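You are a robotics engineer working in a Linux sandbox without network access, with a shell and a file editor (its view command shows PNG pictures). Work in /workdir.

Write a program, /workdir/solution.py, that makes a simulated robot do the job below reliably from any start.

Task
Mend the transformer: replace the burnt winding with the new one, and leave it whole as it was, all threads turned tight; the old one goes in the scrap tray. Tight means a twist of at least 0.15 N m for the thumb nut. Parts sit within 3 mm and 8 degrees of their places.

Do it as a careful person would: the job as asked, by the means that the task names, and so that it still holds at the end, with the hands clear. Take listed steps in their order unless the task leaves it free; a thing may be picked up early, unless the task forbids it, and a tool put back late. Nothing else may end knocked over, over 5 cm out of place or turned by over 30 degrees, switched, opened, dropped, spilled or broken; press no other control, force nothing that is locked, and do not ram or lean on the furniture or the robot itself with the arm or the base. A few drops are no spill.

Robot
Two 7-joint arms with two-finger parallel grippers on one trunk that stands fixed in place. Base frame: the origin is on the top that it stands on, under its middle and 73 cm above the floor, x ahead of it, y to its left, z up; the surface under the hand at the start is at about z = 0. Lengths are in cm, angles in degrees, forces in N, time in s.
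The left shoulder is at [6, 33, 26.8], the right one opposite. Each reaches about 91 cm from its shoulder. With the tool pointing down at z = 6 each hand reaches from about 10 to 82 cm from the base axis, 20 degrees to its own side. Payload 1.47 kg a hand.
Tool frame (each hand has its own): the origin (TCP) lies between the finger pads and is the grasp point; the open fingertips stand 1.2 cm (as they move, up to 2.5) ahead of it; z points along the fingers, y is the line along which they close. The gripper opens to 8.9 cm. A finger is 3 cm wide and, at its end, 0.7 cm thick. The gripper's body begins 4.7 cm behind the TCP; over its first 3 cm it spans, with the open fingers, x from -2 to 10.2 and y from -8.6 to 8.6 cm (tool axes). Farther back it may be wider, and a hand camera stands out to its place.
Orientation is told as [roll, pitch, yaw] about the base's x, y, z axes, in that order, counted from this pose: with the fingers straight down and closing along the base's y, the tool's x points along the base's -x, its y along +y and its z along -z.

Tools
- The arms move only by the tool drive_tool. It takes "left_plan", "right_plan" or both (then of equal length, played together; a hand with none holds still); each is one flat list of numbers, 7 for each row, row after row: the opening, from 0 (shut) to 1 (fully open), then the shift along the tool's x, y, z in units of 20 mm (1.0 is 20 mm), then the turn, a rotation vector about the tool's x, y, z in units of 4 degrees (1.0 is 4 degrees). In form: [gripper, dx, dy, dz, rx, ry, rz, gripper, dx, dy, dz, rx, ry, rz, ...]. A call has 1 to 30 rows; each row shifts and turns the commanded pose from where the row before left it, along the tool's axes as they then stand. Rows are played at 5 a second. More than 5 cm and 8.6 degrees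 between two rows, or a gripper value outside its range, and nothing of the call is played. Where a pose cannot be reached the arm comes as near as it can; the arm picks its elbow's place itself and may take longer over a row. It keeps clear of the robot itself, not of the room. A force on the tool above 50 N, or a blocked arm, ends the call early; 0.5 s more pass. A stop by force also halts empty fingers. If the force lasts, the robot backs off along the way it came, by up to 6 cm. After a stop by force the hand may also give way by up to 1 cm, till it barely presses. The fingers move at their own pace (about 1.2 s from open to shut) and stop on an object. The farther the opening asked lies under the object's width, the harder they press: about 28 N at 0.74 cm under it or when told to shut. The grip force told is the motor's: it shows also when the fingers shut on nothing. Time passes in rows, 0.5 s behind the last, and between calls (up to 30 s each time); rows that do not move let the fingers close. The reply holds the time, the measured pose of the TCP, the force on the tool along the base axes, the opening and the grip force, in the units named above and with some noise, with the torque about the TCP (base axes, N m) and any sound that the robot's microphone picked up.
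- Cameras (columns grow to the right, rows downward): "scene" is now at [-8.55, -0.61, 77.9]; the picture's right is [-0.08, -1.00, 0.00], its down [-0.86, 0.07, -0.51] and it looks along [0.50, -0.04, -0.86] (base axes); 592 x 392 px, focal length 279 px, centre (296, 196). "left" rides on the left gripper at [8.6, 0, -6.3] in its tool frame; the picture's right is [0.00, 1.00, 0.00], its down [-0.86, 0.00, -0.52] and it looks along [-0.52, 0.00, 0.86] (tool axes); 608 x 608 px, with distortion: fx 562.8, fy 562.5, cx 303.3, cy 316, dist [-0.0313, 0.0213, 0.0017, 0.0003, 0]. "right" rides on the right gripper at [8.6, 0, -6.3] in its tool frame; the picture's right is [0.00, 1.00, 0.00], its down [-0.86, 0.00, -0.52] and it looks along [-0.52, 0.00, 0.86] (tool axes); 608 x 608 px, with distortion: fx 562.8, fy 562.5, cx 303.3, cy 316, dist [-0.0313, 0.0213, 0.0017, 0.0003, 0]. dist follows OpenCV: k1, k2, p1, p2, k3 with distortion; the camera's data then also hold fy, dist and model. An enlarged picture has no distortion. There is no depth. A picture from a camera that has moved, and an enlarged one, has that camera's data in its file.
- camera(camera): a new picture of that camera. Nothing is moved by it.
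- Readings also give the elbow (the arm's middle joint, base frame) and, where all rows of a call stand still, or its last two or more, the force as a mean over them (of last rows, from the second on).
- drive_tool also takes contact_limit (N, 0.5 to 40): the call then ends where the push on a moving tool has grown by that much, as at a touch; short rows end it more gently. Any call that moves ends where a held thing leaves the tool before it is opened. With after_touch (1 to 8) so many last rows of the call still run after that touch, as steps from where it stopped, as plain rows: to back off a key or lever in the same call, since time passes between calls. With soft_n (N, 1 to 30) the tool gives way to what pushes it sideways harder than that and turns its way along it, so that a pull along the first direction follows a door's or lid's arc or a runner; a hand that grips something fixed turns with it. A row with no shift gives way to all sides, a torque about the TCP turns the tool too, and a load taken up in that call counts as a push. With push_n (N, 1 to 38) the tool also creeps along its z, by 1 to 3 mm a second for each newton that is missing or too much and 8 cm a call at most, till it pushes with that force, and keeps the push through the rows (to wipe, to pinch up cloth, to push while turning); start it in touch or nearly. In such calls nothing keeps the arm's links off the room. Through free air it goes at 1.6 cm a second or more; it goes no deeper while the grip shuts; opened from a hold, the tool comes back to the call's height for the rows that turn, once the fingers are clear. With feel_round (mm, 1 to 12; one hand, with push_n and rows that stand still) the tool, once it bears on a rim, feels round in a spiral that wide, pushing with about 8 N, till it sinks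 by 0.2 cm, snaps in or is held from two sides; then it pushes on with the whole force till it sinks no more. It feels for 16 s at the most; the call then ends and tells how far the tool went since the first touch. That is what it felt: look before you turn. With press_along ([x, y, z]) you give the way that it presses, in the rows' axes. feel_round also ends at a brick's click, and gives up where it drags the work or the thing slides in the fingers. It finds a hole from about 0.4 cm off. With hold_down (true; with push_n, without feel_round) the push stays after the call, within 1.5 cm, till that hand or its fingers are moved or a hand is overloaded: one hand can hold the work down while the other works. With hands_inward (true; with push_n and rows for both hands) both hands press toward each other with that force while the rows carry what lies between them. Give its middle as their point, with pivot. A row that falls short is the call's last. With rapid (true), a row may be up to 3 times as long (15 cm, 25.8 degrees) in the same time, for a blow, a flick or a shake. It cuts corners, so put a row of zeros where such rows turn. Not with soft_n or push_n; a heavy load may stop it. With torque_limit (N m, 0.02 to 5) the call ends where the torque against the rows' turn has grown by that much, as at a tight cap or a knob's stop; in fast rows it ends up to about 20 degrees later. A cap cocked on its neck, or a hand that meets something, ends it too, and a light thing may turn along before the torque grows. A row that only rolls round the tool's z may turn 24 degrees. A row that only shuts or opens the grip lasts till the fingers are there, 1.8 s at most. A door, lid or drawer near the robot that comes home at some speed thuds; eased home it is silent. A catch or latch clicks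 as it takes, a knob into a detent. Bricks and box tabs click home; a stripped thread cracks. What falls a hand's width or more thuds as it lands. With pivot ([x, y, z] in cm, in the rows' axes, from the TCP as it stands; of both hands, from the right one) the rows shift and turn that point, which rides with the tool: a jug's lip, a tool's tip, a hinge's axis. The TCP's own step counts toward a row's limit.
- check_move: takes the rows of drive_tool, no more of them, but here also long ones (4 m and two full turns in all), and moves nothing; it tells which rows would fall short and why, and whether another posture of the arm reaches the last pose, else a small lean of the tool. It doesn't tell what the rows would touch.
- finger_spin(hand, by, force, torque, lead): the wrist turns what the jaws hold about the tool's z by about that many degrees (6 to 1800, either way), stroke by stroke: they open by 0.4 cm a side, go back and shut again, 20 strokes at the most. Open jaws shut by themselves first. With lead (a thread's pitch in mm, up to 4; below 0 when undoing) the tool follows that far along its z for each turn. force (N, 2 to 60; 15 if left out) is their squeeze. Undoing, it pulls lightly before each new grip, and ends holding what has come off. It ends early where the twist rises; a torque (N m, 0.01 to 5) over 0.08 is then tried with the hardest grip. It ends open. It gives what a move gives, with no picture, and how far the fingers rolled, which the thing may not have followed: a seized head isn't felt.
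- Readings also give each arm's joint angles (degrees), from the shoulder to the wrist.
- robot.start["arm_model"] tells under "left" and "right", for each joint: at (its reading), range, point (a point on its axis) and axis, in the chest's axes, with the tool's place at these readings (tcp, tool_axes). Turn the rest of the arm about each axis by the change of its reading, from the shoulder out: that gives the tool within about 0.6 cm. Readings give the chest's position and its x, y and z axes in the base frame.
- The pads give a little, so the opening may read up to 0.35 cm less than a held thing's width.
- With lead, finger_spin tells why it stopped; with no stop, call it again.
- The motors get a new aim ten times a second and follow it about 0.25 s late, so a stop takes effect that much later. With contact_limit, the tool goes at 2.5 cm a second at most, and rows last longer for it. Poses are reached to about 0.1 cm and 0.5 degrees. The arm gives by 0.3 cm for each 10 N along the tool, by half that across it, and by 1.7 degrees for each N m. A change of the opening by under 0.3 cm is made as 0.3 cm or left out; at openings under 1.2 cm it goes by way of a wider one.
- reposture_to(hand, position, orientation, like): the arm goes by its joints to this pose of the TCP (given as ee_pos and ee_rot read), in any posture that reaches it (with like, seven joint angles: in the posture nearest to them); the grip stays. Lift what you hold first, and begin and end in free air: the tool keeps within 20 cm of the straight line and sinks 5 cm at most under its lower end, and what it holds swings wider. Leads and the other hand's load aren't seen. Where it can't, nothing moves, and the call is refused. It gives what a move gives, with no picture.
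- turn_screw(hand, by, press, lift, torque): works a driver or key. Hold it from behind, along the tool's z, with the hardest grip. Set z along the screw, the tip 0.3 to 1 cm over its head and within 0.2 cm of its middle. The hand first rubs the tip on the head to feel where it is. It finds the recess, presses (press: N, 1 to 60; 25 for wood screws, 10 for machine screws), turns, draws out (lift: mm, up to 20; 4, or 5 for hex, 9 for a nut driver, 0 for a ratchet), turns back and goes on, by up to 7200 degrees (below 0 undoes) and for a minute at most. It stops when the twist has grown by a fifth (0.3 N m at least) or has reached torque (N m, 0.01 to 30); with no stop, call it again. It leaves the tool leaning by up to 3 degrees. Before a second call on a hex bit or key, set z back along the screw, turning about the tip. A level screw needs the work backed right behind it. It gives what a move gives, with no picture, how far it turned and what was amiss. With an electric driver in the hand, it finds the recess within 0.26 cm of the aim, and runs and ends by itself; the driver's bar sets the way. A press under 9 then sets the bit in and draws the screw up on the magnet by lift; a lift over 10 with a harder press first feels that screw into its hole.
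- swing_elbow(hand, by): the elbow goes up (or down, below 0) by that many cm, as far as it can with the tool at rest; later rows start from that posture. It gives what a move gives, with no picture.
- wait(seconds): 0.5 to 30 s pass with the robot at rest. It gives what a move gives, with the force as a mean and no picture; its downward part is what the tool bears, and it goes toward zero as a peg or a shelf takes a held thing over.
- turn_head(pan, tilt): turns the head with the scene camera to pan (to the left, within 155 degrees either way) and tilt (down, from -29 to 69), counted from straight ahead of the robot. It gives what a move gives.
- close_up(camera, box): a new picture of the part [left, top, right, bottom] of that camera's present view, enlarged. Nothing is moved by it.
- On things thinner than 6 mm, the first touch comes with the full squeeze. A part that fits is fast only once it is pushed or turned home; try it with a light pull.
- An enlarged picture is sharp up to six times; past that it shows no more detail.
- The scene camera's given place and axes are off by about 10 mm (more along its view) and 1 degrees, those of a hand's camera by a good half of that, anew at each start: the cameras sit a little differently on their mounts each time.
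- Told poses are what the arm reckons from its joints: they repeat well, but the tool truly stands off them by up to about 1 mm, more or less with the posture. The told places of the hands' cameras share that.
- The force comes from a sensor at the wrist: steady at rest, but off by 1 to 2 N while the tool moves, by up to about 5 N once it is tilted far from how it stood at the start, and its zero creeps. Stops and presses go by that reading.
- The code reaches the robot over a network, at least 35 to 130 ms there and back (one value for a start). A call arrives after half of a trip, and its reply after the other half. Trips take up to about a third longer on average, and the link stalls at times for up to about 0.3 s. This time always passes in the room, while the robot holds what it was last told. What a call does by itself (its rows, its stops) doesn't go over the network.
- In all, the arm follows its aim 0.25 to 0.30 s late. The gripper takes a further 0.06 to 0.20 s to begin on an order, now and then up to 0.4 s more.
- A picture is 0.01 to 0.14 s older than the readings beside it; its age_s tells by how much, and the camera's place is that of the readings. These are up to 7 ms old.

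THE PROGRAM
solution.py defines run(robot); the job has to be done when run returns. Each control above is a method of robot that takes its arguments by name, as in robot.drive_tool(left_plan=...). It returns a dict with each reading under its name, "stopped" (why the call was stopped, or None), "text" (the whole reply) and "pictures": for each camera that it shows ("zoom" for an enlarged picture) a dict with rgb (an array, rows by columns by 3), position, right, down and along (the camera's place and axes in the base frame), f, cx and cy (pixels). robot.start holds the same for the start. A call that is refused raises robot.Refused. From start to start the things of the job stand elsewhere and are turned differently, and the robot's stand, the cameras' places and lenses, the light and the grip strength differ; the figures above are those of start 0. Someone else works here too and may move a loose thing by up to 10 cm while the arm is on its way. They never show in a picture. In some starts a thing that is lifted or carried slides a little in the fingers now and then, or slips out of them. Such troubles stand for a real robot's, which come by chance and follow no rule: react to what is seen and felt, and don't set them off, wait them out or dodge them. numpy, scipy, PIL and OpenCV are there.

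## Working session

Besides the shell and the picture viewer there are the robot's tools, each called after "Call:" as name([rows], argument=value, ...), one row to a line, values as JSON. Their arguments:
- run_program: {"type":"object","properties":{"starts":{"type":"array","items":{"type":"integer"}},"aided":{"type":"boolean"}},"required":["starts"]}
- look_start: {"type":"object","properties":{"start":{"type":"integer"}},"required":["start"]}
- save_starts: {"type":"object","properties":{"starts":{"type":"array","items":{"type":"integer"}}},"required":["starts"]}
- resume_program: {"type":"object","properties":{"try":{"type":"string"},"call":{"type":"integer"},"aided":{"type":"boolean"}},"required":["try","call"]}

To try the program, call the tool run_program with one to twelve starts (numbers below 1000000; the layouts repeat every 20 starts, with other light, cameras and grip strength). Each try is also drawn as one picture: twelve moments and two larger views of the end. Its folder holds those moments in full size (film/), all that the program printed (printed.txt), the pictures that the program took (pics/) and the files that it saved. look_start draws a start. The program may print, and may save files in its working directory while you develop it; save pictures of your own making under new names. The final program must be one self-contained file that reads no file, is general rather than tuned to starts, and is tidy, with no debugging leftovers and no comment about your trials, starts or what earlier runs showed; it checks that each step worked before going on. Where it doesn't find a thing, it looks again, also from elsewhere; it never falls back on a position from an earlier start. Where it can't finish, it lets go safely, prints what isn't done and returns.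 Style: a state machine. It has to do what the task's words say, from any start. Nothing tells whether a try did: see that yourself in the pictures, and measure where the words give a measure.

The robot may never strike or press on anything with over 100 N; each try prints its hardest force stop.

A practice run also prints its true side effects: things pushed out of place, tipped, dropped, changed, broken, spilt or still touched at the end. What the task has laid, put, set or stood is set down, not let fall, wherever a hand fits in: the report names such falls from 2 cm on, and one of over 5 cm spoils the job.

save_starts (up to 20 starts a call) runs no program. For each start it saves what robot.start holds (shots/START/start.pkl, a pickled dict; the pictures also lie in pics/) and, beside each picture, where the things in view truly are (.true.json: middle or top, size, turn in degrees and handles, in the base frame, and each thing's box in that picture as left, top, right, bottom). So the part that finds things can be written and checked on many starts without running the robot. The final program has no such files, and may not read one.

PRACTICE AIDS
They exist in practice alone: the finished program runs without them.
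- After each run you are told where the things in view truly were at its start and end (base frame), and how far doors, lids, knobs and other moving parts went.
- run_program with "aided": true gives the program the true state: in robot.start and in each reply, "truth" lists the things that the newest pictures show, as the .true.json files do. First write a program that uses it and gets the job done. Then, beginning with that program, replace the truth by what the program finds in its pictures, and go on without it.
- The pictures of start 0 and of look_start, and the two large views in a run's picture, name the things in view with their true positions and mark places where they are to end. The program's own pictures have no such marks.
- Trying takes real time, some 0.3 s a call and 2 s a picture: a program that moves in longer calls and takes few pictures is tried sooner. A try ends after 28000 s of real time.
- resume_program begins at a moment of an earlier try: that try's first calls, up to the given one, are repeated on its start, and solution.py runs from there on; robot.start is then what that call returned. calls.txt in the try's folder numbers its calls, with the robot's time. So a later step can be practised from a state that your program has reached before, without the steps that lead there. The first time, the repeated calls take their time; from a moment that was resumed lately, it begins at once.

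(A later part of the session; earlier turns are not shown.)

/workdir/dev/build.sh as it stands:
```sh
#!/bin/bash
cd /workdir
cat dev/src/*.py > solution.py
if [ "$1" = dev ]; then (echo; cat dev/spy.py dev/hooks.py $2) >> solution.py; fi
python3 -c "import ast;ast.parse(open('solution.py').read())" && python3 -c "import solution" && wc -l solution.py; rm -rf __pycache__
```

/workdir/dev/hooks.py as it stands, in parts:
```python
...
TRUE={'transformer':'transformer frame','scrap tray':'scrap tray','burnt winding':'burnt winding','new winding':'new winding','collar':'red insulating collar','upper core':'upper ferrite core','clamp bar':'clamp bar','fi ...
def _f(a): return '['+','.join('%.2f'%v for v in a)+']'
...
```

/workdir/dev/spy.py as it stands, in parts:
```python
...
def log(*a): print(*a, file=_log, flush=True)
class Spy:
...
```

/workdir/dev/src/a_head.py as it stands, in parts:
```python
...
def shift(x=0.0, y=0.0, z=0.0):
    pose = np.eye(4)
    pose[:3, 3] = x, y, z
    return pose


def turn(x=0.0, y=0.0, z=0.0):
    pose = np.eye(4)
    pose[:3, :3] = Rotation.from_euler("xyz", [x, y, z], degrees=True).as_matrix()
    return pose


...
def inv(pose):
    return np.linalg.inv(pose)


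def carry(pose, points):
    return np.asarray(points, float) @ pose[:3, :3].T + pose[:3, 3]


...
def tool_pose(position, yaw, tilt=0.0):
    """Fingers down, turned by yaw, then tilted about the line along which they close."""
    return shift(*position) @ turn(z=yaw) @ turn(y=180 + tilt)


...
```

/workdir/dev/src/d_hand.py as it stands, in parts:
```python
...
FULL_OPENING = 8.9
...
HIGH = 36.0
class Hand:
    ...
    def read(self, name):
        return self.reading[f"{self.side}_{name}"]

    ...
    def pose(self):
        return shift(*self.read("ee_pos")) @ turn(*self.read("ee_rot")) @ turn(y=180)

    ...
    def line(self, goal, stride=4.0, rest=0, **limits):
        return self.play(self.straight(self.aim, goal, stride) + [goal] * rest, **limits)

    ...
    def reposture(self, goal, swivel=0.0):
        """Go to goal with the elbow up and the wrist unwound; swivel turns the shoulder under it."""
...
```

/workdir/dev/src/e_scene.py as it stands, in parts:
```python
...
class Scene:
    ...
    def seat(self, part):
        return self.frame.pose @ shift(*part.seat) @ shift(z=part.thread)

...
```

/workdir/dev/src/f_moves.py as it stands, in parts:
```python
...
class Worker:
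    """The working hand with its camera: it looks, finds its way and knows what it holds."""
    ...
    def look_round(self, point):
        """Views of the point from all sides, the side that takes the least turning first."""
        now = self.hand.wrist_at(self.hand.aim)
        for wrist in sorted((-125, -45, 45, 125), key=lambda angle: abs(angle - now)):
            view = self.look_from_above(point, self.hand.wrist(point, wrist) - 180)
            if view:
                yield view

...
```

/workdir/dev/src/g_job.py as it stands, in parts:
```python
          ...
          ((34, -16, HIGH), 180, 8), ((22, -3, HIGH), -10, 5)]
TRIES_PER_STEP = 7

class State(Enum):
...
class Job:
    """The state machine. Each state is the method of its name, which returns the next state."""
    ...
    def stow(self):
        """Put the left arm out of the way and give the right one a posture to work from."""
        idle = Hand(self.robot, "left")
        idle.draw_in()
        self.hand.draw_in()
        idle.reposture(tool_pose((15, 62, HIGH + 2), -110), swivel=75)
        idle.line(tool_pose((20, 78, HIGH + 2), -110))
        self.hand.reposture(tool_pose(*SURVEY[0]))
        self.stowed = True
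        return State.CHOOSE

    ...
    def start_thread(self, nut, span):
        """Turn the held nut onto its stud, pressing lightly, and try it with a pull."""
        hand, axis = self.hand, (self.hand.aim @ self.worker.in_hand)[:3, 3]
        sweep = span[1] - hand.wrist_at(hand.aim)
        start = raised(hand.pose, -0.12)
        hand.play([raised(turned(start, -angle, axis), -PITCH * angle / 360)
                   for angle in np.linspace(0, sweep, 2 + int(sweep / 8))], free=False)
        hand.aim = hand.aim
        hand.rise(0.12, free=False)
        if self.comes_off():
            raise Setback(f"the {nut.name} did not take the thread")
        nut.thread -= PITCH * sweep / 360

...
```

View /tmp/z.png

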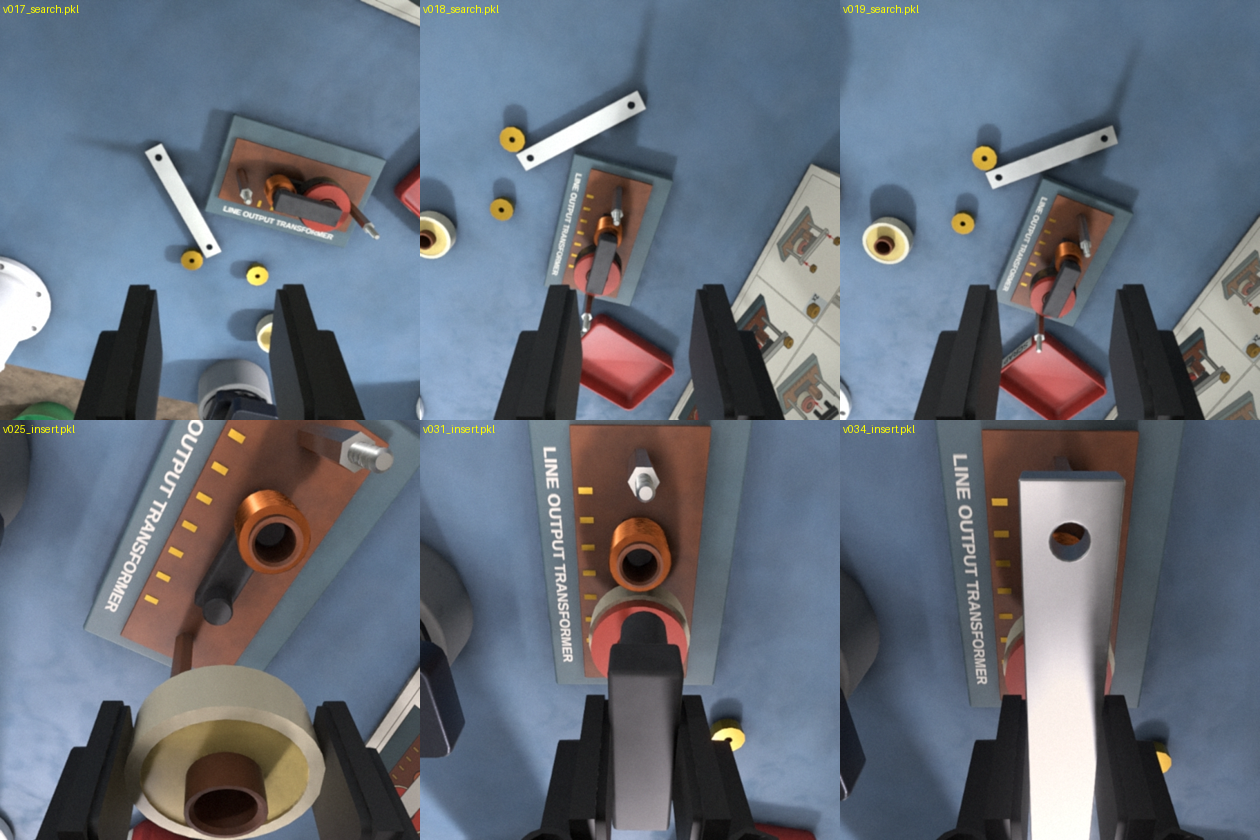

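```bash
cd /workdir && python3 - <<'E'
import re
p='dev/src/g_job.py'; s=open(p).read()
s=s.replace('''        idle.reposture(tool_pose((15, 62, HIGH + 2), -110), swivel=75)
        idle.line(tool_pose((20, 78, HIGH + 2), -110))
''','''        for point in PARKING:
            idle.reposture(tool_pose(point, -110), swivel=75)
''').replace('TRIES_PER_STEP = 7','PARKING = [(15, 62, HIGH + 2), (20, 78, HIGH + 2)]\nTRIES_PER_STEP = 7').replace("        hand.aim = hand.aim\n","")
open(p,'w').write(s)
E
cat > dev/dropper.py <<'E'
# ---- dev only: lets held parts fall at random moments of a carry
import random
DROP=dict(rows=(4,26),chance=1.0,most=1,total=99,names=None)
_drops=Counter(); _count=[None]; _rng=random.Random()
_take=Worker.take
def take(self,part,*a):
    _take(self,part,*a); _count[0]=None
    key=(part.name,self.scene.burnt.place=='tray')
    if _drops[key]<DROP['most'] and sum(_drops.values())<DROP['total'] and _rng.random()<DROP['chance'] and (not DROP['names'] or part.name in DROP['names']):
        _count[0]=[_rng.randint(*DROP['rows']),self,key]
Worker.take=take
_getattr=Spy.__getattr__
def _ga(s,name):
    f=_getattr(s,name)
    if name!='drive_tool': return f
    def call(**kw):
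        c=_count[0]
        if not c or not c[1].held or 'right_plan' not in kw or kw['right_plan'][0]>0 or 'push_n' in kw: return f(**kw)
        rows=np.array(kw['right_plan']).reshape(-1,7)
        if c[0]>=len(rows): c[0]-=len(rows); return f(**kw)
        k=c[0]; _count[0]=None; _drops[c[2]]+=1
        rows=rows[:k+3]; rows[k:,0]=min(1,(c[1].hand.width+1.0)/8.9)
        log('@@ drop',c[2])
        f(**{**kw,'right_plan':rows.ravel().tolist()})
        f(right_plan=[rows[-1,0],0,0,0,0,0,0]*2)
        r=dict(f(right_plan=[0.0]*7)); r['stopped']='the held thing left the tool'; r['text']+='\nthe commanded pose is now the measured one'
        return r
    return call
Spy.__getattr__=_ga
E
cat > dev/x_collect.py <<'E'
_search=Job.search
def search(self):
    t=self.thing
    if t.pose is None or t in (self.scene.frame,self.scene.tray) or t.pose[2,3]<2.5: return _search(self)
    _spy.tag='drop_'+t.name.replace(' ','')
    pickle.dump(dict(things=[(x.name,x.place,x.pose,x.thread,x.tight) for x in (self.scene.frame,self.scene.tray,*self.scene.parts)],mount=(self.scene.mount.pose,self.scene.mount.bench),heights=self.scene.heights.astype(np.float16),in_hand=self.worker.in_hand,aim=self.hand.aim,opening=self.hand.opening),open(f's{_spy.n:04d}_drop.pkl','wb'))
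    self.hand.opening=FULL_OPENING; best=None
    known=[p.pose[:3,3] for p in self.scene.parts if p.kind is t.kind and p is not t and p.pose is not None]+[self.scene.seat(p)[:3,3] for p in self.scene.parts if p.kind is t.kind and p.place=='frame']
    for v in self.worker.look_round(t.pose[:3,3]):
        for c in _spy.truth:
            if c['name']==TRUE[t.name] and all(np.linalg.norm(k+(0,0,0.7)-c['centre'])>0.8 for k in known): best=c
    rel=best and carry(inv(self.scene.frame.pose),best['centre']).round(1).tolist()
    log('@@ fell',t.name,'from',_f(carry(inv(self.scene.frame.pose),t.pose[:3,3])),'to',rel,best and (best['tilt'],best['yaw'],best['foot_top_z']))
    if t is self.scene.new: return State.DONE
    t.place='tray' if t is self.scene.burnt else 'bench'
    t.pose=shift(*best['centre'][:2],best['foot_top_z'][0])@turn(z=best['yaw']) if best else shift(0,-80,0)
    return State.CHOOSE
Job.search=search
TRIES_PER_STEP=2
E
cat dev/dropper.py dev/x_collect.py > /tmp/x.py; bash dev/build.sh dev /tmp/x.py
```

```text
1531 solution.py
```

Call:
run_program(starts=[0,1,2,3,4,5,7,13,14,16,18,23], aided=true)

```text
start 0: the program ran to its end; ended at 734 s after 306 calls; force stops 0; side effects: lt burnt was dropped, not set down; picture: runs/025_start0/film.png
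truly, at the start (base frame, cm): copper coil middle [15.8, 5.2, 5.1], turned -90.0 degrees; new winding middle [15.6, -15.8, 1.7], turned -136.0 degrees; red insulating collar middle [15.8, 0.8, 6.3], turned -90.0 degrees; upper ferrite core middle [15.8, 3.0, 6.8], turned -90.0 degrees; clamp bar middle [15.8, 3.0, 9.1], turned -90.0 degrees; thumb nut middle [15.8, 9.0, 10.3], turned -90.0 degrees; thumb nut middle [15.8, -3.0, 10.3], turned -90.0 degrees; burnt winding middle [15.8, 0.8, 5.1], turned -90.0 degrees; leaflet middle [38.6, 9.5, 13.3], turned -77.0 degrees; black valve middle [24.8, -58.0, 6.3], turned -105.0 degrees
truly, at the end (base frame, cm): copper coil middle [15.7, 5.1, 5.1], turned -91.0 degrees; new winding middle [12.4, -25.6, 1.7], turned 138.0 degrees; red insulating collar middle [9.3, -5.2, 1.5], turned 85.0 degrees; upper ferrite core middle [5.4, 5.6, 1.8], turned -120.0 degrees; clamp bar middle [17.0, 19.2, 0.5], turned -89.0 degrees; thumb nut middle [22.6, -9.8, 0.7], turned -175.0 degrees; thumb nut middle [4.3, 9.7, 0.7], turned -149.0 degrees; burnt winding middle [27.5, -26.2, 2.1], turned -64.0 degrees; scrap top [26.6, -27.9, 0.4], turned -103.0 degrees; transformer frame middle [15.7, 3.0, 5.3], turned -90.0 degrees; leaflet middle [38.6, 9.5, 13.3], turned -77.0 degrees; scrap tray middle [26.6, -27.9, 1.3], turned -103.0 degrees
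set_down: the second thumb nut slipped out
set_down: the first thumb nut slipped out
pick: the clamp bar slipped out
set_down: the upper core slipped out
set_down: the collar slipped out
set_down: the burnt winding slipped out
insert: the new winding slipped out

start 1: the program did not end by itself; ended at 57 s after 29 calls; force stops 0; side effects: none; picture: runs/025_start1/film.png
truly, at the start (base frame, cm): copper coil middle [30.8, 5.2, 5.1], turned -90.0 degrees; new winding middle [26.9, 16.8, 1.7], turned 74.0 degrees; red insulating collar middle [30.8, 0.8, 6.3], turned -90.0 degrees; upper ferrite core middle [30.8, 3.0, 6.8], turned -90.0 degrees; clamp bar middle [30.8, 3.0, 9.1], turned -90.0 degrees; thumb nut middle [30.8, 9.0, 10.3], turned -90.0 degrees; thumb nut middle [30.8, -3.0, 10.3], turned -90.0 degrees; burnt winding middle [30.8, 0.8, 5.1], turned -90.0 degrees; scrap top [29.0, -17.7, 0.4], turned 170.0 degrees; transformer frame middle [30.8, 3.0, 5.3], turned -90.0 degrees; leaflet middle [55.4, -5.5, 13.3], turned -89.0 degrees; scrap tray middle [29.0, -17.7, 1.3], turned 170.0 degrees
truly, at the end (base frame, cm): copper coil middle [30.8, 5.2, 5.1], turned -90.0 degrees; new winding middle [26.9, 16.8, 1.7], turned 74.0 degrees; red insulating collar middle [30.8, 0.8, 6.3], turned -90.0 degrees; clamp bar middle [30.8, 3.0, 9.1], turned -90.0 degrees; thumb nut middle [30.8, 9.0, 10.3], turned -90.0 degrees; thumb nut middle [30.8, -3.0, 10.3], turned -90.0 degrees; burnt winding middle [30.8, 0.8, 5.1], turned -90.0 degrees; transformer frame middle [30.8, 3.0, 5.3], turned -90.0 degrees; leaflet middle [55.4, -5.5, 13.3], turned -89.0 degrees

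start 2: the program did not end by itself; ended at 84 s after 38 calls; force stops 0; side effects: none; picture: runs/025_start2/film.png
truly, at the start (base frame, cm): copper coil middle [30.8, 20.2, 5.1], turned -90.0 degrees; new winding middle [36.3, 2.3, 1.7], turned 156.0 degrees; red insulating collar middle [30.8, 15.8, 6.3], turned -90.0 degrees; upper ferrite core middle [30.8, 18.0, 6.8], turned -90.0 degrees; clamp bar middle [30.8, 18.0, 9.1], turned -90.0 degrees; thumb nut middle [30.8, 24.0, 10.3], turned -90.0 degrees; thumb nut middle [30.8, 12.0, 10.3], turned -90.0 degrees; burnt winding middle [30.8, 15.8, 5.1], turned -90.0 degrees; scrap top [19.5, -13.0, 0.4], turned -78.0 degrees; leaflet middle [55.0, 27.5, 13.3], turned -84.0 degrees; transformer frame middle [30.8, 18.0, 5.3], turned -90.0 degrees; scrap tray middle [19.5, -13.0, 1.3], turned -78.0 degrees
truly, at the end (base frame, cm): copper coil middle [30.8, 20.2, 5.1], turned -90.0 degrees; red insulating collar middle [30.8, 15.8, 6.3], turned -90.0 degrees; upper ferrite core middle [30.8, 18.0, 6.8], turned -90.0 degrees; clamp bar middle [30.8, 18.0, 9.1], turned -90.0 degrees; thumb nut middle [30.8, 24.0, 10.3], turned -90.0 degrees; thumb nut middle [30.8, 12.0, 10.3], turned -90.0 degrees; burnt winding middle [30.8, 15.8, 5.1], turned -90.0 degrees; scrap top [19.5, -13.0, 0.4], turned -78.0 degrees; transformer frame middle [30.8, 18.0, 5.3], turned -90.0 degrees; leaflet middle [55.0, 27.5, 13.3], turned -84.0 degrees; scrap tray middle [19.5, -13.0, 1.3], turned -78.0 degrees

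start 3: the program ran to its end; ended at 780 s after 350 calls; force stops 0; side effects: lt burnt was dropped, not set down; picture: runs/025_start3/film.png
truly, at the start (base frame, cm): copper coil middle [30.8, 10.2, 5.1], turned -90.0 degrees; new winding middle [38.4, -9.3, 1.7], turned -91.0 degrees; red insulating collar middle [30.8, 5.8, 6.3], turned -90.0 degrees; upper ferrite core middle [30.8, 8.0, 6.8], turned -90.0 degrees; clamp bar middle [30.8, 8.0, 9.1], turned -90.0 degrees; thumb nut middle [30.8, 14.0, 10.3], turned -90.0 degrees; thumb nut middle [30.8, 2.0, 10.3], turned -90.0 degrees; burnt winding middle [30.8, 5.8, 5.1], turned -90.0 degrees; scrap top [14.7, -1.9, 0.4], turned -169.0 degrees; transformer frame middle [30.8, 8.0, 5.3], turned -90.0 degrees; leaflet middle [56.0, 19.8, 13.3], turned -105.0 degrees; scrap tray middle [14.7, -1.9, 1.3], turned -169.0 degrees
truly, at the end (base frame, cm): copper coil middle [30.8, 10.2, 5.1], turned -90.0 degrees; new winding middle [33.1, -7.2, 1.7], turned 81.0 degrees; red insulating collar middle [27.3, -12.4, 0.4], turned -128.0 degrees; upper ferrite core middle [25.5, -9.0, 0.9], turned -156.0 degrees; clamp bar middle [19.1, 17.1, 0.5], turned -91.0 degrees; thumb nut middle [28.2, 13.0, 2.7], turned -78.0 degrees; thumb nut middle [11.1, 7.2, 0.7], turned -88.0 degrees; burnt winding middle [13.8, -1.9, 2.1], turned -153.0 degrees; scrap top [14.7, -1.8, 0.4], turned -169.0 degrees; transformer frame middle [30.8, 8.0, 5.3], turned -90.0 degrees; scrap tray middle [14.7, -1.8, 1.3], turned -169.0 degrees; leaflet middle [56.0, 19.8, 13.3], turned -105.0 degrees
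set_down: the second thumb nut slipped out
set_down: the first thumb nut slipped out
set_down: the clamp bar slipped out
pick: the upper core slipped out
set_down: the collar slipped out
set_down: the burnt winding slipped out
insert: the new winding slipped out

start 4: the program ran to its end; ended at 607 s after 308 calls; force stops 0; side effects: lt burnt was dropped, not set down; picture: runs/025_start4/film.png
truly, at the start (base frame, cm): copper coil middle [30.8, 5.2, 5.1], turned -90.0 degrees; new winding middle [11.7, -2.1, 1.7], turned 9.0 degrees; red insulating collar middle [30.8, 0.8, 6.3], turned -90.0 degrees; upper ferrite core middle [30.8, 3.0, 6.8], turned -90.0 degrees; clamp bar middle [30.8, 3.0, 9.1], turned -90.0 degrees; thumb nut middle [30.8, 9.0, 10.3], turned -90.0 degrees; thumb nut middle [30.8, -3.0, 10.3], turned -90.0 degrees; burnt winding middle [30.8, 0.8, 5.1], turned -90.0 degrees; scrap top [37.0, -15.1, 0.4], turned -113.0 degrees; scrap tray middle [37.0, -15.1, 1.3], turned -113.0 degrees; leaflet middle [58.6, -4.4, 13.3], turned -94.0 degrees; transformer frame middle [30.8, 3.0, 5.3], turned -90.0 degrees; white top cap middle [30.8, -45.0, 0.9], turned 90.0 degrees; green valve middle [36.6, -52.0, 5.4], turned -45.0 degrees; red valve middle [30.0, -52.0, 4.6], turned -130.0 degrees; black valve middle [39.8, -58.0, 6.3], turned -105.0 degrees
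truly, at the end (base frame, cm): copper coil middle [30.8, 5.1, 5.1], turned -90.0 degrees; new winding middle [13.5, -1.1, 1.7], turned 26.0 degrees; red insulating collar middle [36.5, -16.7, 3.4], turned -76.0 degrees; upper ferrite core middle [36.8, -14.6, 2.9], turned -96.0 degrees; clamp bar middle [18.8, 8.9, 0.5], turned -86.0 degrees; thumb nut middle [30.7, 13.9, 1.3], turned -1.0 degrees; thumb nut middle [13.8, -5.6, 0.7], turned 159.0 degrees; burnt winding middle [36.6, -17.0, 2.3], turned -77.0 degrees; scrap top [37.0, -15.0, 0.4], turned -113.0 degrees; transformer frame middle [30.8, 3.0, 5.3], turned -90.0 degrees; scrap tray middle [37.0, -15.0, 1.3], turned -113.0 degrees
set_down: the second thumb nut slipped out
set_down: the first thumb nut slipped out
set_down: the clamp bar slipped out
set_down: the upper core slipped out
pick: the collar slipped out
set_down: the burnt winding slipped out
insert: the new winding slipped out

start 5: the program ran to its end; ended at 685 s after 363 calls; force stops 0; side effects: none; picture: runs/025_start5/film.png
truly, at the start (base frame, cm): copper coil middle [30.8, 10.2, 5.1], turned -90.0 degrees; new winding middle [19.2, 11.0, 1.7], turned -75.0 degrees; red insulating collar middle [30.8, 5.8, 6.3], turned -90.0 degrees; upper ferrite core middle [30.8, 8.0, 6.8], turned -90.0 degrees; clamp bar middle [30.8, 8.0, 9.1], turned -90.0 degrees; thumb nut middle [30.8, 14.0, 10.3], turned -90.0 degrees; thumb nut middle [30.8, 2.0, 10.3], turned -90.0 degrees; burnt winding middle [30.8, 5.8, 5.1], turned -90.0 degrees; scrap top [23.4, -13.1, 0.4], turned 94.0 degrees; leaflet middle [54.4, 21.1, 13.3], turned -108.0 degrees; scrap tray middle [23.4, -13.1, 1.3], turned 94.0 degrees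; transformer frame middle [30.8, 8.0, 5.3], turned -90.0 degrees; white top cap middle [30.8, -40.0, 0.9], turned 90.0 degrees
truly, at the end (base frame, cm): copper coil middle [30.8, 10.2, 5.1], turned -90.0 degrees; new winding middle [37.7, 3.7, 3.7], turned -53.0 degrees; red insulating collar middle [23.8, 9.3, 1.4], turned -92.0 degrees; upper ferrite core middle [19.3, 17.4, 0.9], turned 175.0 degrees; clamp bar middle [39.4, 8.7, 1.0], turned -106.0 degrees; thumb nut middle [20.9, 3.3, 0.7], turned -149.0 degrees; thumb nut middle [36.9, -6.9, 0.7], turned -79.0 degrees; burnt winding middle [30.8, 5.8, 5.1], turned -89.0 degrees; scrap top [23.4, -13.1, 0.4], turned 94.0 degrees; transformer frame middle [30.8, 8.0, 5.3], turned -90.0 degrees; scrap tray middle [23.4, -13.1, 1.3], turned 94.0 degrees; leaflet middle [54.6, 21.1, 13.3], turned -108.0 degrees
set_down: the second thumb nut slipped out
pick: the clamp bar slipped out
pick: the upper core slipped out
set_down: the collar slipped out
pick: the burnt winding slipped out
insert: the new winding slipped out

start 7: the program ran to its end; ended at 640 s after 286 calls; force stops 0; side effects: none; picture: runs/025_start7/film.png
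truly, at the start (base frame, cm): copper coil middle [15.8, -4.8, 5.1], turned -90.0 degrees; new winding middle [-0.7, -15.0, 1.7], turned 103.0 degrees; red insulating collar middle [15.8, -9.2, 6.3], turned -90.0 degrees; upper ferrite core middle [15.8, -7.0, 6.8], turned -90.0 degrees; clamp bar middle [15.8, -7.0, 9.1], turned -90.0 degrees; thumb nut middle [15.8, -1.0, 10.3], turned -90.0 degrees; thumb nut middle [15.8, -13.0, 10.3], turned -90.0 degrees; burnt winding middle [15.8, -9.2, 5.1], turned -90.0 degrees; scrap top [24.0, -38.7, 0.4], turned -90.0 degrees; leaflet middle [40.0, 5.5, 13.3], turned -80.0 degrees; scrap tray middle [24.0, -38.7, 1.3], turned -90.0 degrees; transformer frame middle [15.8, -7.0, 5.3], turned -90.0 degrees; green valve middle [21.6, -62.0, 5.4], turned -45.0 degrees
truly, at the end (base frame, cm): copper coil middle [15.8, -4.8, 5.1], turned -89.0 degrees; new winding middle [-0.7, -15.0, 1.7], turned 103.0 degrees; red insulating collar middle [30.6, -10.8, 0.4], turned 148.0 degrees; upper ferrite core middle [28.6, -1.5, 0.9], turned -103.0 degrees; clamp bar middle [6.4, -7.1, 1.0], turned -92.0 degrees; thumb nut middle [14.7, 10.8, 0.7], turned 161.0 degrees; thumb nut middle [23.9, 19.1, 0.7], turned 33.0 degrees; burnt winding middle [15.8, -9.2, 5.1], turned -87.0 degrees; scrap top [24.0, -38.7, 0.4], turned -90.0 degrees; transformer frame middle [15.8, -7.0, 5.3], turned -90.0 degrees; leaflet middle [40.0, 5.5, 13.3], turned -80.0 degrees; scrap tray middle [24.0, -38.7, 1.3], turned -90.0 degrees
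set_down: the second thumb nut slipped out
set_down: the first thumb nut slipped out
pick: the clamp bar slipped out
set_down: the upper core slipped out
set_down: the collar slipped out
pick: the hand met something
pick: the hand met something
not done

start 13: the program ran to its end; ended at 706 s after 306 calls; force stops 0; side effects: none; picture: runs/025_start13/film.png
truly, at the start (base frame, cm): copper coil middle [25.8, -4.8, 5.1], turned -90.0 degrees; new winding middle [28.4, 11.2, 1.7], turned -39.0 degrees; red insulating collar middle [25.8, -9.2, 6.3], turned -90.0 degrees; upper ferrite core middle [25.8, -7.0, 6.8], turned -90.0 degrees; clamp bar middle [25.8, -7.0, 9.1], turned -90.0 degrees; thumb nut middle [25.8, -1.0, 10.3], turned -90.0 degrees; thumb nut middle [25.8, -13.0, 10.3], turned -90.0 degrees; burnt winding middle [25.8, -9.2, 5.1], turned -90.0 degrees; scrap top [21.4, -30.7, 0.4], turned -99.0 degrees; leaflet middle [47.8, 1.9, 13.3], turned -83.0 degrees; green valve middle [31.6, -62.0, 5.4], turned -45.0 degrees; transformer frame middle [25.8, -7.0, 5.3], turned -90.0 degrees; white top cap middle [25.8, -55.0, 0.9], turned 90.0 degrees; red valve middle [25.0, -62.0, 4.6], turned -130.0 degrees; scrap tray middle [21.4, -30.7, 1.3], turned -99.0 degrees; valve stand middle [28.3, -65.0, 1.2], turned -90.0 degrees
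truly, at the end (base frame, cm): copper coil middle [25.8, -4.8, 5.1], turned -87.0 degrees; new winding middle [36.4, -15.8, 1.7], turned -90.0 degrees; red insulating collar middle [25.8, -9.3, 6.3], turned -93.0 degrees; upper ferrite core middle [25.7, -7.1, 6.8], turned -90.0 degrees; clamp bar middle [11.3, -7.2, 0.5], turned -95.0 degrees; thumb nut middle [17.7, -4.7, 0.7], turned -107.0 degrees; thumb nut middle [15.0, 5.0, 0.7], turned -129.0 degrees; burnt winding middle [25.8, -9.2, 5.1], turned -84.0 degrees; transformer frame middle [25.8, -7.0, 5.3], turned -90.0 degrees; leaflet middle [47.9, 2.0, 13.3], turned -82.0 degrees; scrap tray middle [21.4, -30.7, 1.3], turned -99.0 degrees
set_down: the second thumb nut slipped out
set_down: the first thumb nut slipped out
pick: the clamp bar slipped out
set_down: the upper core slipped out
set_down: the collar slipped out
pick: the burnt winding slipped out
insert: the new winding slipped out

start 14: the program ran to its end; ended at 742 s after 327 calls; force stops 0; side effects: lt winding is still touched; picture: runs/025_start14/film.png
truly, at the start (base frame, cm): copper coil middle [20.8, 20.2, 5.1], turned -90.0 degrees; new winding middle [6.5, 11.6, 1.7], turned 142.0 degrees; red insulating collar middle [20.8, 15.8, 6.3], turned -90.0 degrees; upper ferrite core middle [20.8, 18.0, 6.8], turned -90.0 degrees; clamp bar middle [20.8, 18.0, 9.1], turned -90.0 degrees; thumb nut middle [20.8, 24.0, 10.3], turned -90.0 degrees; thumb nut middle [20.8, 12.0, 10.3], turned -90.0 degrees; burnt winding middle [20.8, 15.8, 5.1], turned -90.0 degrees; scrap top [19.2, -15.8, 0.4], turned -97.0 degrees; leaflet middle [46.8, 17.7, 13.3], turned -83.0 degrees; transformer frame middle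 [20.8, 18.0, 5.3], turned -90.0 degrees
truly, at the end (base frame, cm): copper coil middle [20.8, 20.2, 5.1], turned -93.0 degrees; new winding middle [25.9, -15.3, 32.8], turned 144.0 degrees; red insulating collar middle [20.7, 15.8, 6.3], turned -85.0 degrees; upper ferrite core middle [20.8, 18.0, 6.8], turned -90.0 degrees; clamp bar middle [33.1, -13.0, 0.5], turned -90.0 degrees; thumb nut middle [17.5, 2.5, 0.7], turned -40.0 degrees; thumb nut middle [31.2, 0.8, 0.7], turned -130.0 degrees; burnt winding middle [20.8, 15.8, 5.1], turned -86.0 degrees; scrap top [19.2, -15.8, 0.4], turned -97.0 degrees; scrap tray middle [19.2, -15.8, 1.3], turned -97.0 degrees; green valve middle [26.6, -37.0, 5.4], turned -45.0 degrees; red valve middle [20.0, -37.0, 4.6], turned -130.0 degrees; white top cap middle [20.8, -30.0, 0.9], turned 90.0 degrees; black valve middle [29.8, -43.0, 6.3], turned -105.0 degrees; red valve middle [23.3, -43.0, 4.6], turned -80.0 degrees; valve stand middle [23.3, -40.0, 1.2], turned -90.0 degrees
set_down: the hand met something
recover: the second thumb nut slipped out
set_down: the first thumb nut slipped out
set_down: the clamp bar slipped out
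pick: the upper core slipped out
pick: the collar slipped out
pick: the burnt winding slipped out
insert: the hand met something
insert: the hand met something
not done

start 16: the program ran to its end; ended at 652 s after 307 calls; force stops 0; side effects: lt burnt was dropped, not set down; picture: runs/025_start16/film.png
truly, at the start (base frame, cm): copper coil middle [30.8, -4.8, 5.1], turned -90.0 degrees; new winding middle [37.1, -23.1, 1.7], turned 86.0 degrees; red insulating collar middle [30.8, -9.2, 6.3], turned -90.0 degrees; upper ferrite core middle [30.8, -7.0, 6.8], turned -90.0 degrees; clamp bar middle [30.8, -7.0, 9.1], turned -90.0 degrees; thumb nut middle [30.8, -1.0, 10.3], turned -90.0 degrees; thumb nut middle [30.8, -13.0, 10.3], turned -90.0 degrees; burnt winding middle [30.8, -9.2, 5.1], turned -90.0 degrees; scrap top [19.5, -27.1, 0.4], turned -19.0 degrees; leaflet middle [56.8, 1.9, 13.3], turned -87.0 degrees; transformer frame middle [30.8, -7.0, 5.3], turned -90.0 degrees; valve stand middle [33.3, -65.0, 1.2], turned -90.0 degrees; scrap tray middle [19.5, -27.1, 1.3], turned -19.0 degrees
truly, at the end (base frame, cm): copper coil middle [30.7, -4.8, 5.1], turned -90.0 degrees; new winding middle [28.7, -21.8, 1.7], turned 95.0 degrees; red insulating collar middle [30.5, 8.8, 0.4], turned -60.0 degrees; upper ferrite core middle [17.6, 2.2, 0.9], turned -82.0 degrees; clamp bar middle [21.1, -12.7, 0.5], turned -71.0 degrees; thumb nut middle [26.0, -9.9, 2.3], turned -112.0 degrees; burnt winding middle [13.0, 0.1, 2.6], turned 8.0 degrees; scrap top [19.4, -27.2, 0.4], turned -18.0 degrees; transformer frame middle [30.7, -7.0, 5.3], turned -90.0 degrees; scrap tray middle [19.4, -27.2, 1.3], turned -18.0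 degrees; leaflet middle [56.8, 1.9, 13.3], turned -87.0 degrees
set_down: the second thumb nut slipped out
set_down: the first thumb nut slipped out
set_down: the clamp bar slipped out
set_down: the upper core slipped out
set_down: the collar slipped out
set_down: the burnt winding slipped out
insert: the new winding slipped out

start 18: the program ran to its end; ended at 528 s after 225 calls; force stops 2, the hardest at 61 N; side effects: lt frame was pushed out of place; lt bar is still touched; picture: runs/025_start18/film.png
truly, at the start (base frame, cm): copper coil middle [25.8, 15.2, 5.1], turned -90.0 degrees; new winding middle [29.6, -4.3, 1.7], turned 67.0 degrees; red insulating collar middle [25.8, 10.8, 6.3], turned -90.0 degrees; upper ferrite core middle [25.8, 13.0, 6.8], turned -90.0 degrees; clamp bar middle [25.8, 13.0, 9.1], turned -90.0 degrees; thumb nut middle [25.8, 19.0, 10.3], turned -90.0 degrees; thumb nut middle [25.8, 7.0, 10.3], turned -90.0 degrees; burnt winding middle [25.8, 10.8, 5.1], turned -90.0 degrees; scrap top [29.0, -20.7, 0.4], turned -81.0 degrees; leaflet middle [45.4, 12.4, 13.3], turned -92.0 degrees; scrap tray middle [29.0, -20.7, 1.3], turned -81.0 degrees; transformer frame middle [25.8, 13.0, 5.3], turned -90.0 degrees
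truly, at the end (base frame, cm): copper coil middle [25.8, -13.5, 31.2], turned -85.0 degrees; new winding middle [29.6, -4.3, 1.7], turned 67.0 degrees; red insulating collar middle [25.8, -18.1, 31.7], turned -90.0 degrees; upper ferrite core middle [25.9, -15.9, 32.5], turned -90.0 degrees; clamp bar middle [25.9, -16.5, 35.3], turned -90.0 degrees; thumb nut middle [25.8, -10.7, 37.4], turned 158.0 degrees; thumb nut middle [25.8, -22.5, 35.6], turned 111.0 degrees; burnt winding middle [25.8, -17.9, 30.5], turned -90.0 degrees; scrap top [29.0, -20.7, 0.4], turned -81.0 degrees; transformer frame middle [25.8, -15.7, 31.1], turned -90.0 degrees; scrap tray middle [29.0, -20.7, 1.3], turned -81.0 degrees; white top cap middle [25.8, -35.0, 0.9], turned 90.0 degrees; green valve middle [31.6, -42.0, 5.4], turned -45.0 degrees; red valve middle [25.0, -42.0, 4.6], turned -130.0 degrees; leaflet middle [45.4, 12.4, 13.3], turned -92.0 degrees; black valve middle [34.8, -48.0, 6.3], turned -105.0 degrees
set_down: the second thumb nut slipped out
set_down: the first thumb nut slipped out
pick: the hand met something
set_down: the hand met something
set_down: the hand met something
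not done

start 23: the program ran to its end; ended at 779 s after 339 calls; force stops 0; side effects: lt burnt was dropped, not set down; picture: runs/025_start23/film.png
truly, at the start (base frame, cm): copper coil middle [30.8, 10.2, 5.1], turned -90.0 degrees; new winding middle [38.4, -9.3, 1.7], turned -91.0 degrees; red insulating collar middle [30.8, 5.8, 6.3], turned -90.0 degrees; upper ferrite core middle [30.8, 8.0, 6.8], turned -90.0 degrees; clamp bar middle [30.8, 8.0, 9.1], turned -90.0 degrees; thumb nut middle [30.8, 14.0, 10.3], turned -90.0 degrees; thumb nut middle [30.8, 2.0, 10.3], turned -90.0 degrees; burnt winding middle [30.8, 5.8, 5.1], turned -90.0 degrees; scrap top [14.7, -1.9, 0.4], turned -169.0 degrees; leaflet middle [56.0, 19.8, 13.3], turned -105.0 degrees; transformer frame middle [30.8, 8.0, 5.3], turned -90.0 degrees; scrap tray middle [14.7, -1.9, 1.3], turned -169.0 degrees
truly, at the end (base frame, cm): copper coil middle [30.7, 10.1, 5.1], turned -91.0 degrees; new winding middle [40.7, 5.5, 2.0], turned -10.0 degrees; red insulating collar middle [17.0, 0.3, 3.4], turned -156.0 degrees; upper ferrite core middle [19.0, -0.1, 2.7], turned 170.0 degrees; clamp bar middle [26.9, 9.2, 2.4], turned -94.0 degrees; thumb nut middle [21.5, 11.7, 0.7], turned -142.0 degrees; thumb nut middle [28.9, -7.0, 0.7], turned 4.0 degrees; burnt winding middle [16.5, 0.6, 2.4], turned -151.0 degrees; scrap top [15.0, -1.7, 0.4], turned -166.0 degrees; transformer frame middle [30.7, 8.0, 5.3], turned -90.0 degrees; scrap tray middle [15.0, -1.7, 1.3], turned -166.0 degrees; leaflet middle [56.0, 19.8, 13.3], turned -104.0 degrees
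set_down: the second thumb nut slipped out
set_down: the first thumb nut slipped out
set_down: the clamp bar slipped out
pick: the upper core slipped out
pick: the collar slipped out
set_down: the burnt winding slipped out
insert: the new winding slipped out
```

```bash
cd /workdir; for s in 1 2; do echo "--- $s"; cat runs/025_start$s/printed.txt | tail -12; tail -4 runs/025_start$s/log.txt | cut -c1-200; done; for s in 0 3 4 5 7 13 14 16 18 23; do echo "--- $s"; grep -h '^@@ fell' runs/025_start$s/log.txt | sed 's/@@ fell//; s/thumb //'; done
```

```text
--- 1
26 camera v008_calibrate
27 check_move {right: 15}  every row is in reach
28 D {right: 15} t=57.1 p=[30.72,3.73,24.03] r=[0.3,0.1,105.2] F=[0.1,0.1,0.6] M=[-0.02,0.0,-0.01] w=8.88 g=0.1 J=[57,-5,-1,121,0,65,131] 
29 camera v009_calibrate
--- 2
   # best 0.0s [30.71,23.87,12.39] [111.52,-0.00] wrist 135 room 1.63
37 D {right: 17} t=84.3 p=[30.7,23.88,14.88] r=[0.0,0.1,111.6] F=[-0.3,-0.3,0.0] M=[0.06,-0.05,0.0] w=3.82 g=0.0 J=[102,44,-50,82,35,70,116] 
38 camera v012_unscrew
   # confirm True [0.84] transformer mid=[30.69,17.92,5.29] yaw=-90.0 lean=0.3 TRUE [30.8, 18.0, 5.3] yaw=-90.0 tilt=0 err=[-0.11,-0.08,-0.01]
--- 0
 second nut from [13.97,7.30,16.82] to [12.8, 6.8, 0.6] (0, -175.0, [0.0, 1.4])
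 first nut from [-8.14,-12.57,24.81] to [-6.8, -11.4, 0.7] (0, -149.0, [0.0, 1.4])
 clamp bar from [0.03,-0.01,13.73] to [-0.1, -0.1, 9.1] (0, -90.0, [8.6, 9.6])
 upper core from [-16.09,1.34,7.94] to [-0.1, 0.0, 6.8] (0, -90.0, [5.0, 8.6])
 collar from [-11.81,-0.41,14.56] to [8.1, -6.4, 1.5] (28, 84.0, [-0.3, 3.3])
 burnt winding from [30.90,10.86,15.08] to [29.1, 11.8, 2.1] (0, -64.0, [0.4, 3.8])
 new winding from [6.17,-0.06,15.21] to [28.5, -3.3, 1.7] (180, 138.0, [0.0, 3.4])
--- 3
 second nut from [-4.95,-4.14,14.89] to [-5.2, -2.6, 2.7] (0, -78.0, [2.0, 3.4])
 first nut from [-3.15,-11.63,14.84] to [0.6, -19.6, 0.8] (180, -88.0, [0.0, 1.4])
 clamp bar from [-9.15,-11.66,3.97] to [-9.2, -11.6, 0.5] (0, -91.0, [0.0, 1.0])
 upper core from [0.00,-0.01,15.58] to [-0.2, 0.1, 6.8] (0, -90.0, [5.0, 8.6])
 collar from [18.88,-1.70,5.10] to [20.3, -3.4, 0.4] (0, -128.0, [0.0, 0.8])
 burnt winding from [9.90,-16.08,15.11] to [9.8, -16.9, 2.1] (0, -153.0, [0.4, 3.8])
 new winding from [3.10,0.50,15.08] to [15.1, 2.4, 1.7] (180, 81.0, [0.0, 3.4])
--- 4
 second nut from [-3.84,-4.18,14.81] to [-10.8, -0.1, 1.4] (90, -1.0, [-0.4, 3.0])
 first nut from [4.57,-2.74,14.79] to [8.6, -17.1, 0.7] (180, 159.0, [0.0, 1.4])
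 clamp bar from [-5.96,-11.95,3.57] to [-5.9, -12.0, 0.5] (0, -86.0, [0.0, 1.0])
 upper core from [6.14,-3.00,16.80] to [0.0, -0.1, 6.8] (0, -89.0, [5.0, 8.6])
 collar from [2.11,0.06,14.47] to [2.2, -0.2, 6.3] (0, -87.0, [5.9, 6.7])
 burnt winding from [18.15,6.18,15.09] to [20.1, 5.7, 2.3] (14, -77.0, [-0.1, 4.7])
 new winding from [4.40,-14.62,15.16] to [4.2, -17.4, 1.7] (0, 26.0, [0.0, 3.4])
--- 5
 second nut from [6.34,-11.24,14.69] to [4.7, -9.9, 0.6] (0, -149.0, [0.0, 1.4])
 clamp bar from [0.02,0.06,14.71] to [-0.1, -0.0, 9.1] (0, -90.0, [8.6, 9.6])
 upper core from [-0.00,-0.03,16.78] to [-0.0, -0.0, 6.8] (0, -90.0, [5.0, 8.6])
 collar from [-11.73,-10.90,14.44] to [-1.3, -7.1, 1.4] (25, -92.0, [0.0, 2.8])
 burnt winding from [2.16,0.06,12.41] to [2.2, -0.1, 5.0] (0, -89.0, [3.4, 6.8])
 new winding from [2.18,0.06,15.07] to [4.3, 6.8, 3.6] (180, -53.0, [2.0, 5.4])
--- 7
 second nut from [-15.74,-0.82,4.01] to [-17.7, -1.2, 0.8] (0, 161.0, [0.0, 1.4])
 first nut from [-15.92,7.09,7.43] to [-26.0, 8.0, 0.7] (180, 33.0, [0.0, 1.4])
 clamp bar from [0.03,0.06,14.75] to [0.2, -0.0, 9.1] (0, -90.0, [8.6, 9.6])
 upper core from [4.75,5.24,16.80] to [0.1, -0.0, 6.8] (0, -90.0, [5.0, 8.6])
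 collar from [-0.87,-1.56,18.54] to [4.1, 1.3, 7.8] (43, -100.0, [5.2, 10.4])
--- 13
 second nut from [-1.42,-9.70,14.77] to [-2.2, -8.2, 0.7] (0, -107.0, [0.0, 1.4])
 first nut from [-11.76,-10.89,7.41] to [-11.9, -10.9, 0.7] (0, -129.0, [0.0, 1.4])
 clamp bar from [0.01,-0.02,14.78] to [0.1, -0.1, 9.1] (0, -90.0, [8.6, 9.6])
 upper core from [0.17,-14.86,9.44] to [0.1, 0.0, 6.8] (0, -90.0, [5.0, 8.6])
 collar from [-7.74,-3.09,14.58] to [2.2, 0.0, 6.3] (0, -95.0, [5.9, 6.7])
 burnt winding from [2.22,-0.01,12.53] to [2.3, -0.1, 5.1] (0, -84.0, [3.4, 6.8])
 new winding from [2.21,-0.01,15.14] to [8.9, 10.5, 1.7] (0, -90.0, [0.0, 3.4])
--- 14
 second nut from [14.91,-2.02,3.84] to [15.5, -3.4, 0.6] (0, -40.0, [0.0, 1.4])
 first nut from [12.29,2.86,14.68] to [17.2, 10.4, 0.7] (180, -130.0, [0.0, 1.4])
 clamp bar from [30.83,12.12,7.62] to [30.9, 12.3, 0.5] (0, -90.0, [0.0, 1.0])
 upper core from [-0.03,-0.02,15.62] to [0.1, -0.1, 6.7] (0, -90.0, [5.0, 8.6])
 collar from [2.18,-0.02,14.45] to [2.2, -0.1, 6.3] (0, -88.0, [5.9, 6.7])
 burnt winding from [2.16,-0.01,15.03] to [2.2, -0.0, 5.0] (0, -86.0, [3.4, 6.8])
--- 16
 second nut from [-3.27,-5.30,14.76] to [-10.7, -26.1, 0.7] (180, -161.0, [0.0, 1.4])
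 first nut from [1.83,-8.18,14.82] to [2.7, -4.9, 2.3] (0, -113.0, [1.6, 3.0])
 clamp bar from [-0.44,-2.70,14.75] to [5.7, -9.6, 0.5] (0, -71.0, [0.0, 1.0])
 upper core from [-9.98,-11.64,16.71] to [-9.1, -13.1, 0.9] (90, -82.0, [0.0, 1.8])
 collar from [-16.00,0.42,7.08] to [-15.7, -0.1, 0.4] (0, -60.0, [0.0, 0.8])
 burnt winding from [5.85,-2.11,17.19] to [-7.1, -17.6, 2.7] (90, 8.0, [-0.4, 5.6])
 new winding from [10.99,3.95,15.11] to [14.9, -2.0, 1.7] (180, 95.0, [0.0, 3.4])
--- 18
 second nut from [-5.87,-0.22,16.76] to [-6.3, -0.3, 10.8] (0, 159.0, [10.1, 11.5])
 first nut from [5.98,-0.21,16.69] to [6.9, -0.1, 10.7] (0, 112.0, [10.2, 11.6])
--- 23
 second nut from [-3.32,-10.55,14.88] to [-3.7, -9.3, 0.8] (0, -142.0, [0.0, 1.4])
 first nut from [15.02,-1.75,7.34] to [15.1, -1.9, 0.7] (0, 4.0, [0.0, 1.4])
 clamp bar from [-4.96,-3.21,14.76] to [-1.2, -3.8, 2.4] (168, -94.0, [1.6, 3.2])
 upper core from [0.02,-0.02,16.82] to [0.0, 0.0, 6.8] (0, -91.0, [5.0, 8.6])
 collar from [2.18,-0.01,14.42] to [2.3, 0.0, 6.3] (0, -92.0, [5.9, 6.7])
 burnt winding from [9.99,-15.94,15.17] to [7.5, -14.2, 2.4] (23, -151.0, [-0.6, 5.3])
 new winding from [2.18,0.01,15.03] to [2.5, 10.0, 2.0] (25, -10.0, [-0.9, 4.8])
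```

```bash
cd /workdir && dmesg 2>/dev/null | tail -5; cat /sys/fs/cgroup/memory.events /sys/fs/cgroup/memory.max /sys/fs/cgroup/memory.peak 2>/dev/null; grep -v check_move runs/025_start18/log.txt | grep -A12 -m1 '^== pick clamp' | sed -E 's/ J=\[[^]]*\]//' | cut -c1-250; grep -v check_move runs/025_start14/log.txt | grep -B4 -A1 '^!! setback the hand met' | sed -E 's/ M=\[[^]]*\]//' | cut -c1-330
```

```text
== pick clamp bar call=204 real=727
   # best 0.1s [25.63,13.53,11.38] [-88.50,-0.00] wrist -24 room 3.13
206 D {right: 30} t=496.4 p=[25.62,13.51,26.48] r=[-0.1,-0.2,-88.6] F=[-0.5,0.1,0.5] M=[-0.02,-0.06,0.01] w=3.28 g=0.0 
207 D {right: 4} t=498.0 p=[25.67,13.55,14.62] r=[0.0,-0.1,-88.6] F=[-0.4,0.1,0.5] M=[-0.02,-0.06,0.0] w=3.28 g=0.0 
208 camera v022_pick
   # confirm True [0.83] transformer mid=[25.56,12.69,5.24] yaw=-88.8 lean=0.1 TRUE [25.6, 12.6, 5.3] yaw=-89.0 tilt=0 err=[-0.04,0.09,-0.06]
   # seated [0.83, 0.82] clamp bar mid=[25.56,12.61,9.05] yaw=-88.7 lean=0.1 TRUE [25.6, 12.6, 9.1] yaw=-89.0 tilt=0 err=[-0.04,0.01,-0.05]
209 D {right: 2} t=500.2 p=[25.6,12.59,14.46] r=[0.0,-0.1,-88.6] F=[-0.6,-0.1,0.4] M=[0.01,-0.08,0.0] w=3.28 g=0.1 
210 camera v023_pick
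   # confirm True [0.87] transformer mid=[25.57,12.61,5.22] yaw=-88.8 lean=0.1 TRUE [25.6, 12.6, 5.3] yaw=-89.0 tilt=0 err=[-0.03,0.01,-0.08]
   # seated [0.87, 0.86] clamp bar mid=[25.56,12.52,9.03] yaw=-88.7 lean=0.1 TRUE [25.6, 12.6, 9.1] yaw=-89.0 tilt=0 err=[-0.04,-0.08,-0.07]
211 D {right: 2} t=502.1 p=[25.61,12.61,14.47] r=[0.0,0.0,-88.6] F=[-0.3,0.0,0.5] M=[-0.02,-0.04,0.0] w=3.28 g=0.1 
212 D {right: 7, contact_limit: 6} t=504.3 p=[25.59,12.44,11.16] r=[0.0,-0.1,-88.6] F=[-0.4,0.1,0.8] M=[-0.03,-0.06,0.0] w=3.28 g=0.0 
@@ drop ('second thumb nut', False)
111 D {right: 8, contact_limit: 6} t=248.4 p=[18.9,3.0,3.68] r=[0.0,1.2,-59.8] F=[-0.3,0.3,0.6] w=3.51 g=0.0 J=[49,6,20,148,-3,26,-48] 
112 D {right: 2} t=250.2 p=[18.88,3.04,3.65] r=[0.0,1.2,-59.7] F=[-0.3,0.4,0.3] w=3.51 g=0.0 J=[49,6,20,148,-3,26,-48] 
113 D {right: 1} t=256.9 p=[18.87,3.03,3.66] r=[-0.3,1.4,-59.7] F=[-0.5,0.6,0.7] w=2.54 g=27.7 J=[49,6,20,148,-2,26,-49] 
!! setback the hand met something
== recover second thumb nut call=113 real=435
--
@@ drop ('new winding', True)
316 D {right: 3, contact_limit: 6} t=724.0 p=[20.77,15.75,13.64] r=[0.3,0.0,-101.8] F=[-0.1,0.7,0.7] w=6.16 g=0.1 J=[-71,-17,141,116,13,52,-14] 
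317 D {right: 2} t=725.1 p=[20.76,15.75,13.67] r=[0.2,0.0,-101.8] F=[-0.3,0.7,0.6] w=6.16 g=0.1 J=[-70,-17,141,116,13,52,-14] 
318 D {right: 1} t=726.9 p=[20.76,15.76,13.67] r=[0.3,0.0,-101.8] F=[-0.2,0.8,0.7] w=2.03 g=28.3 J=[-70,-17,141,116,13,52,-14] 
!! setback the hand met something
== recover new winding call=318 real=826
--
   # confirm True [0.81] transformer mid=[20.82,17.95,5.28] yaw=-90.0 lean=0.1 TRUE [20.8, 18.0, 5.3] yaw=-90.0 tilt=0 err=[0.02,-0.05,-0.02]
   # grip True [0.8] in_hand [-0.04,-0.06,4.96] tilt [0.14,1.87] new winding mid=[20.81,15.74,13.73] yaw=-15.0 lean=0.2 TRUE [20.8, 15.8, 13.6] yaw=132.0 tilt=0 err=[0.01,-0.06,0.13]
325 D {right: 2} t=734.5 p=[20.71,15.77,16.89] r=[1.8,0.3,-101.9] F=[-0.1,0.6,-0.3] w=2.03 g=28.4 J=[-68,-14,139,114,9,55,-11] 
326 D {right: 13, contact_limit: 6} t=737.0 p=[20.68,15.8,13.63] r=[1.7,0.3,-101.8] F=[-0.5,0.2,0.8] w=2.03 g=28.3 J=[-68,-17,139,116,12,51,-13] stopped in row 9 (right hand): the force on the tool changed by as much as was asked; the commanded pose now lies on the row's line, as far along as the tool got
!! setback the hand met something
== give_up new winding call=326 real=834
```

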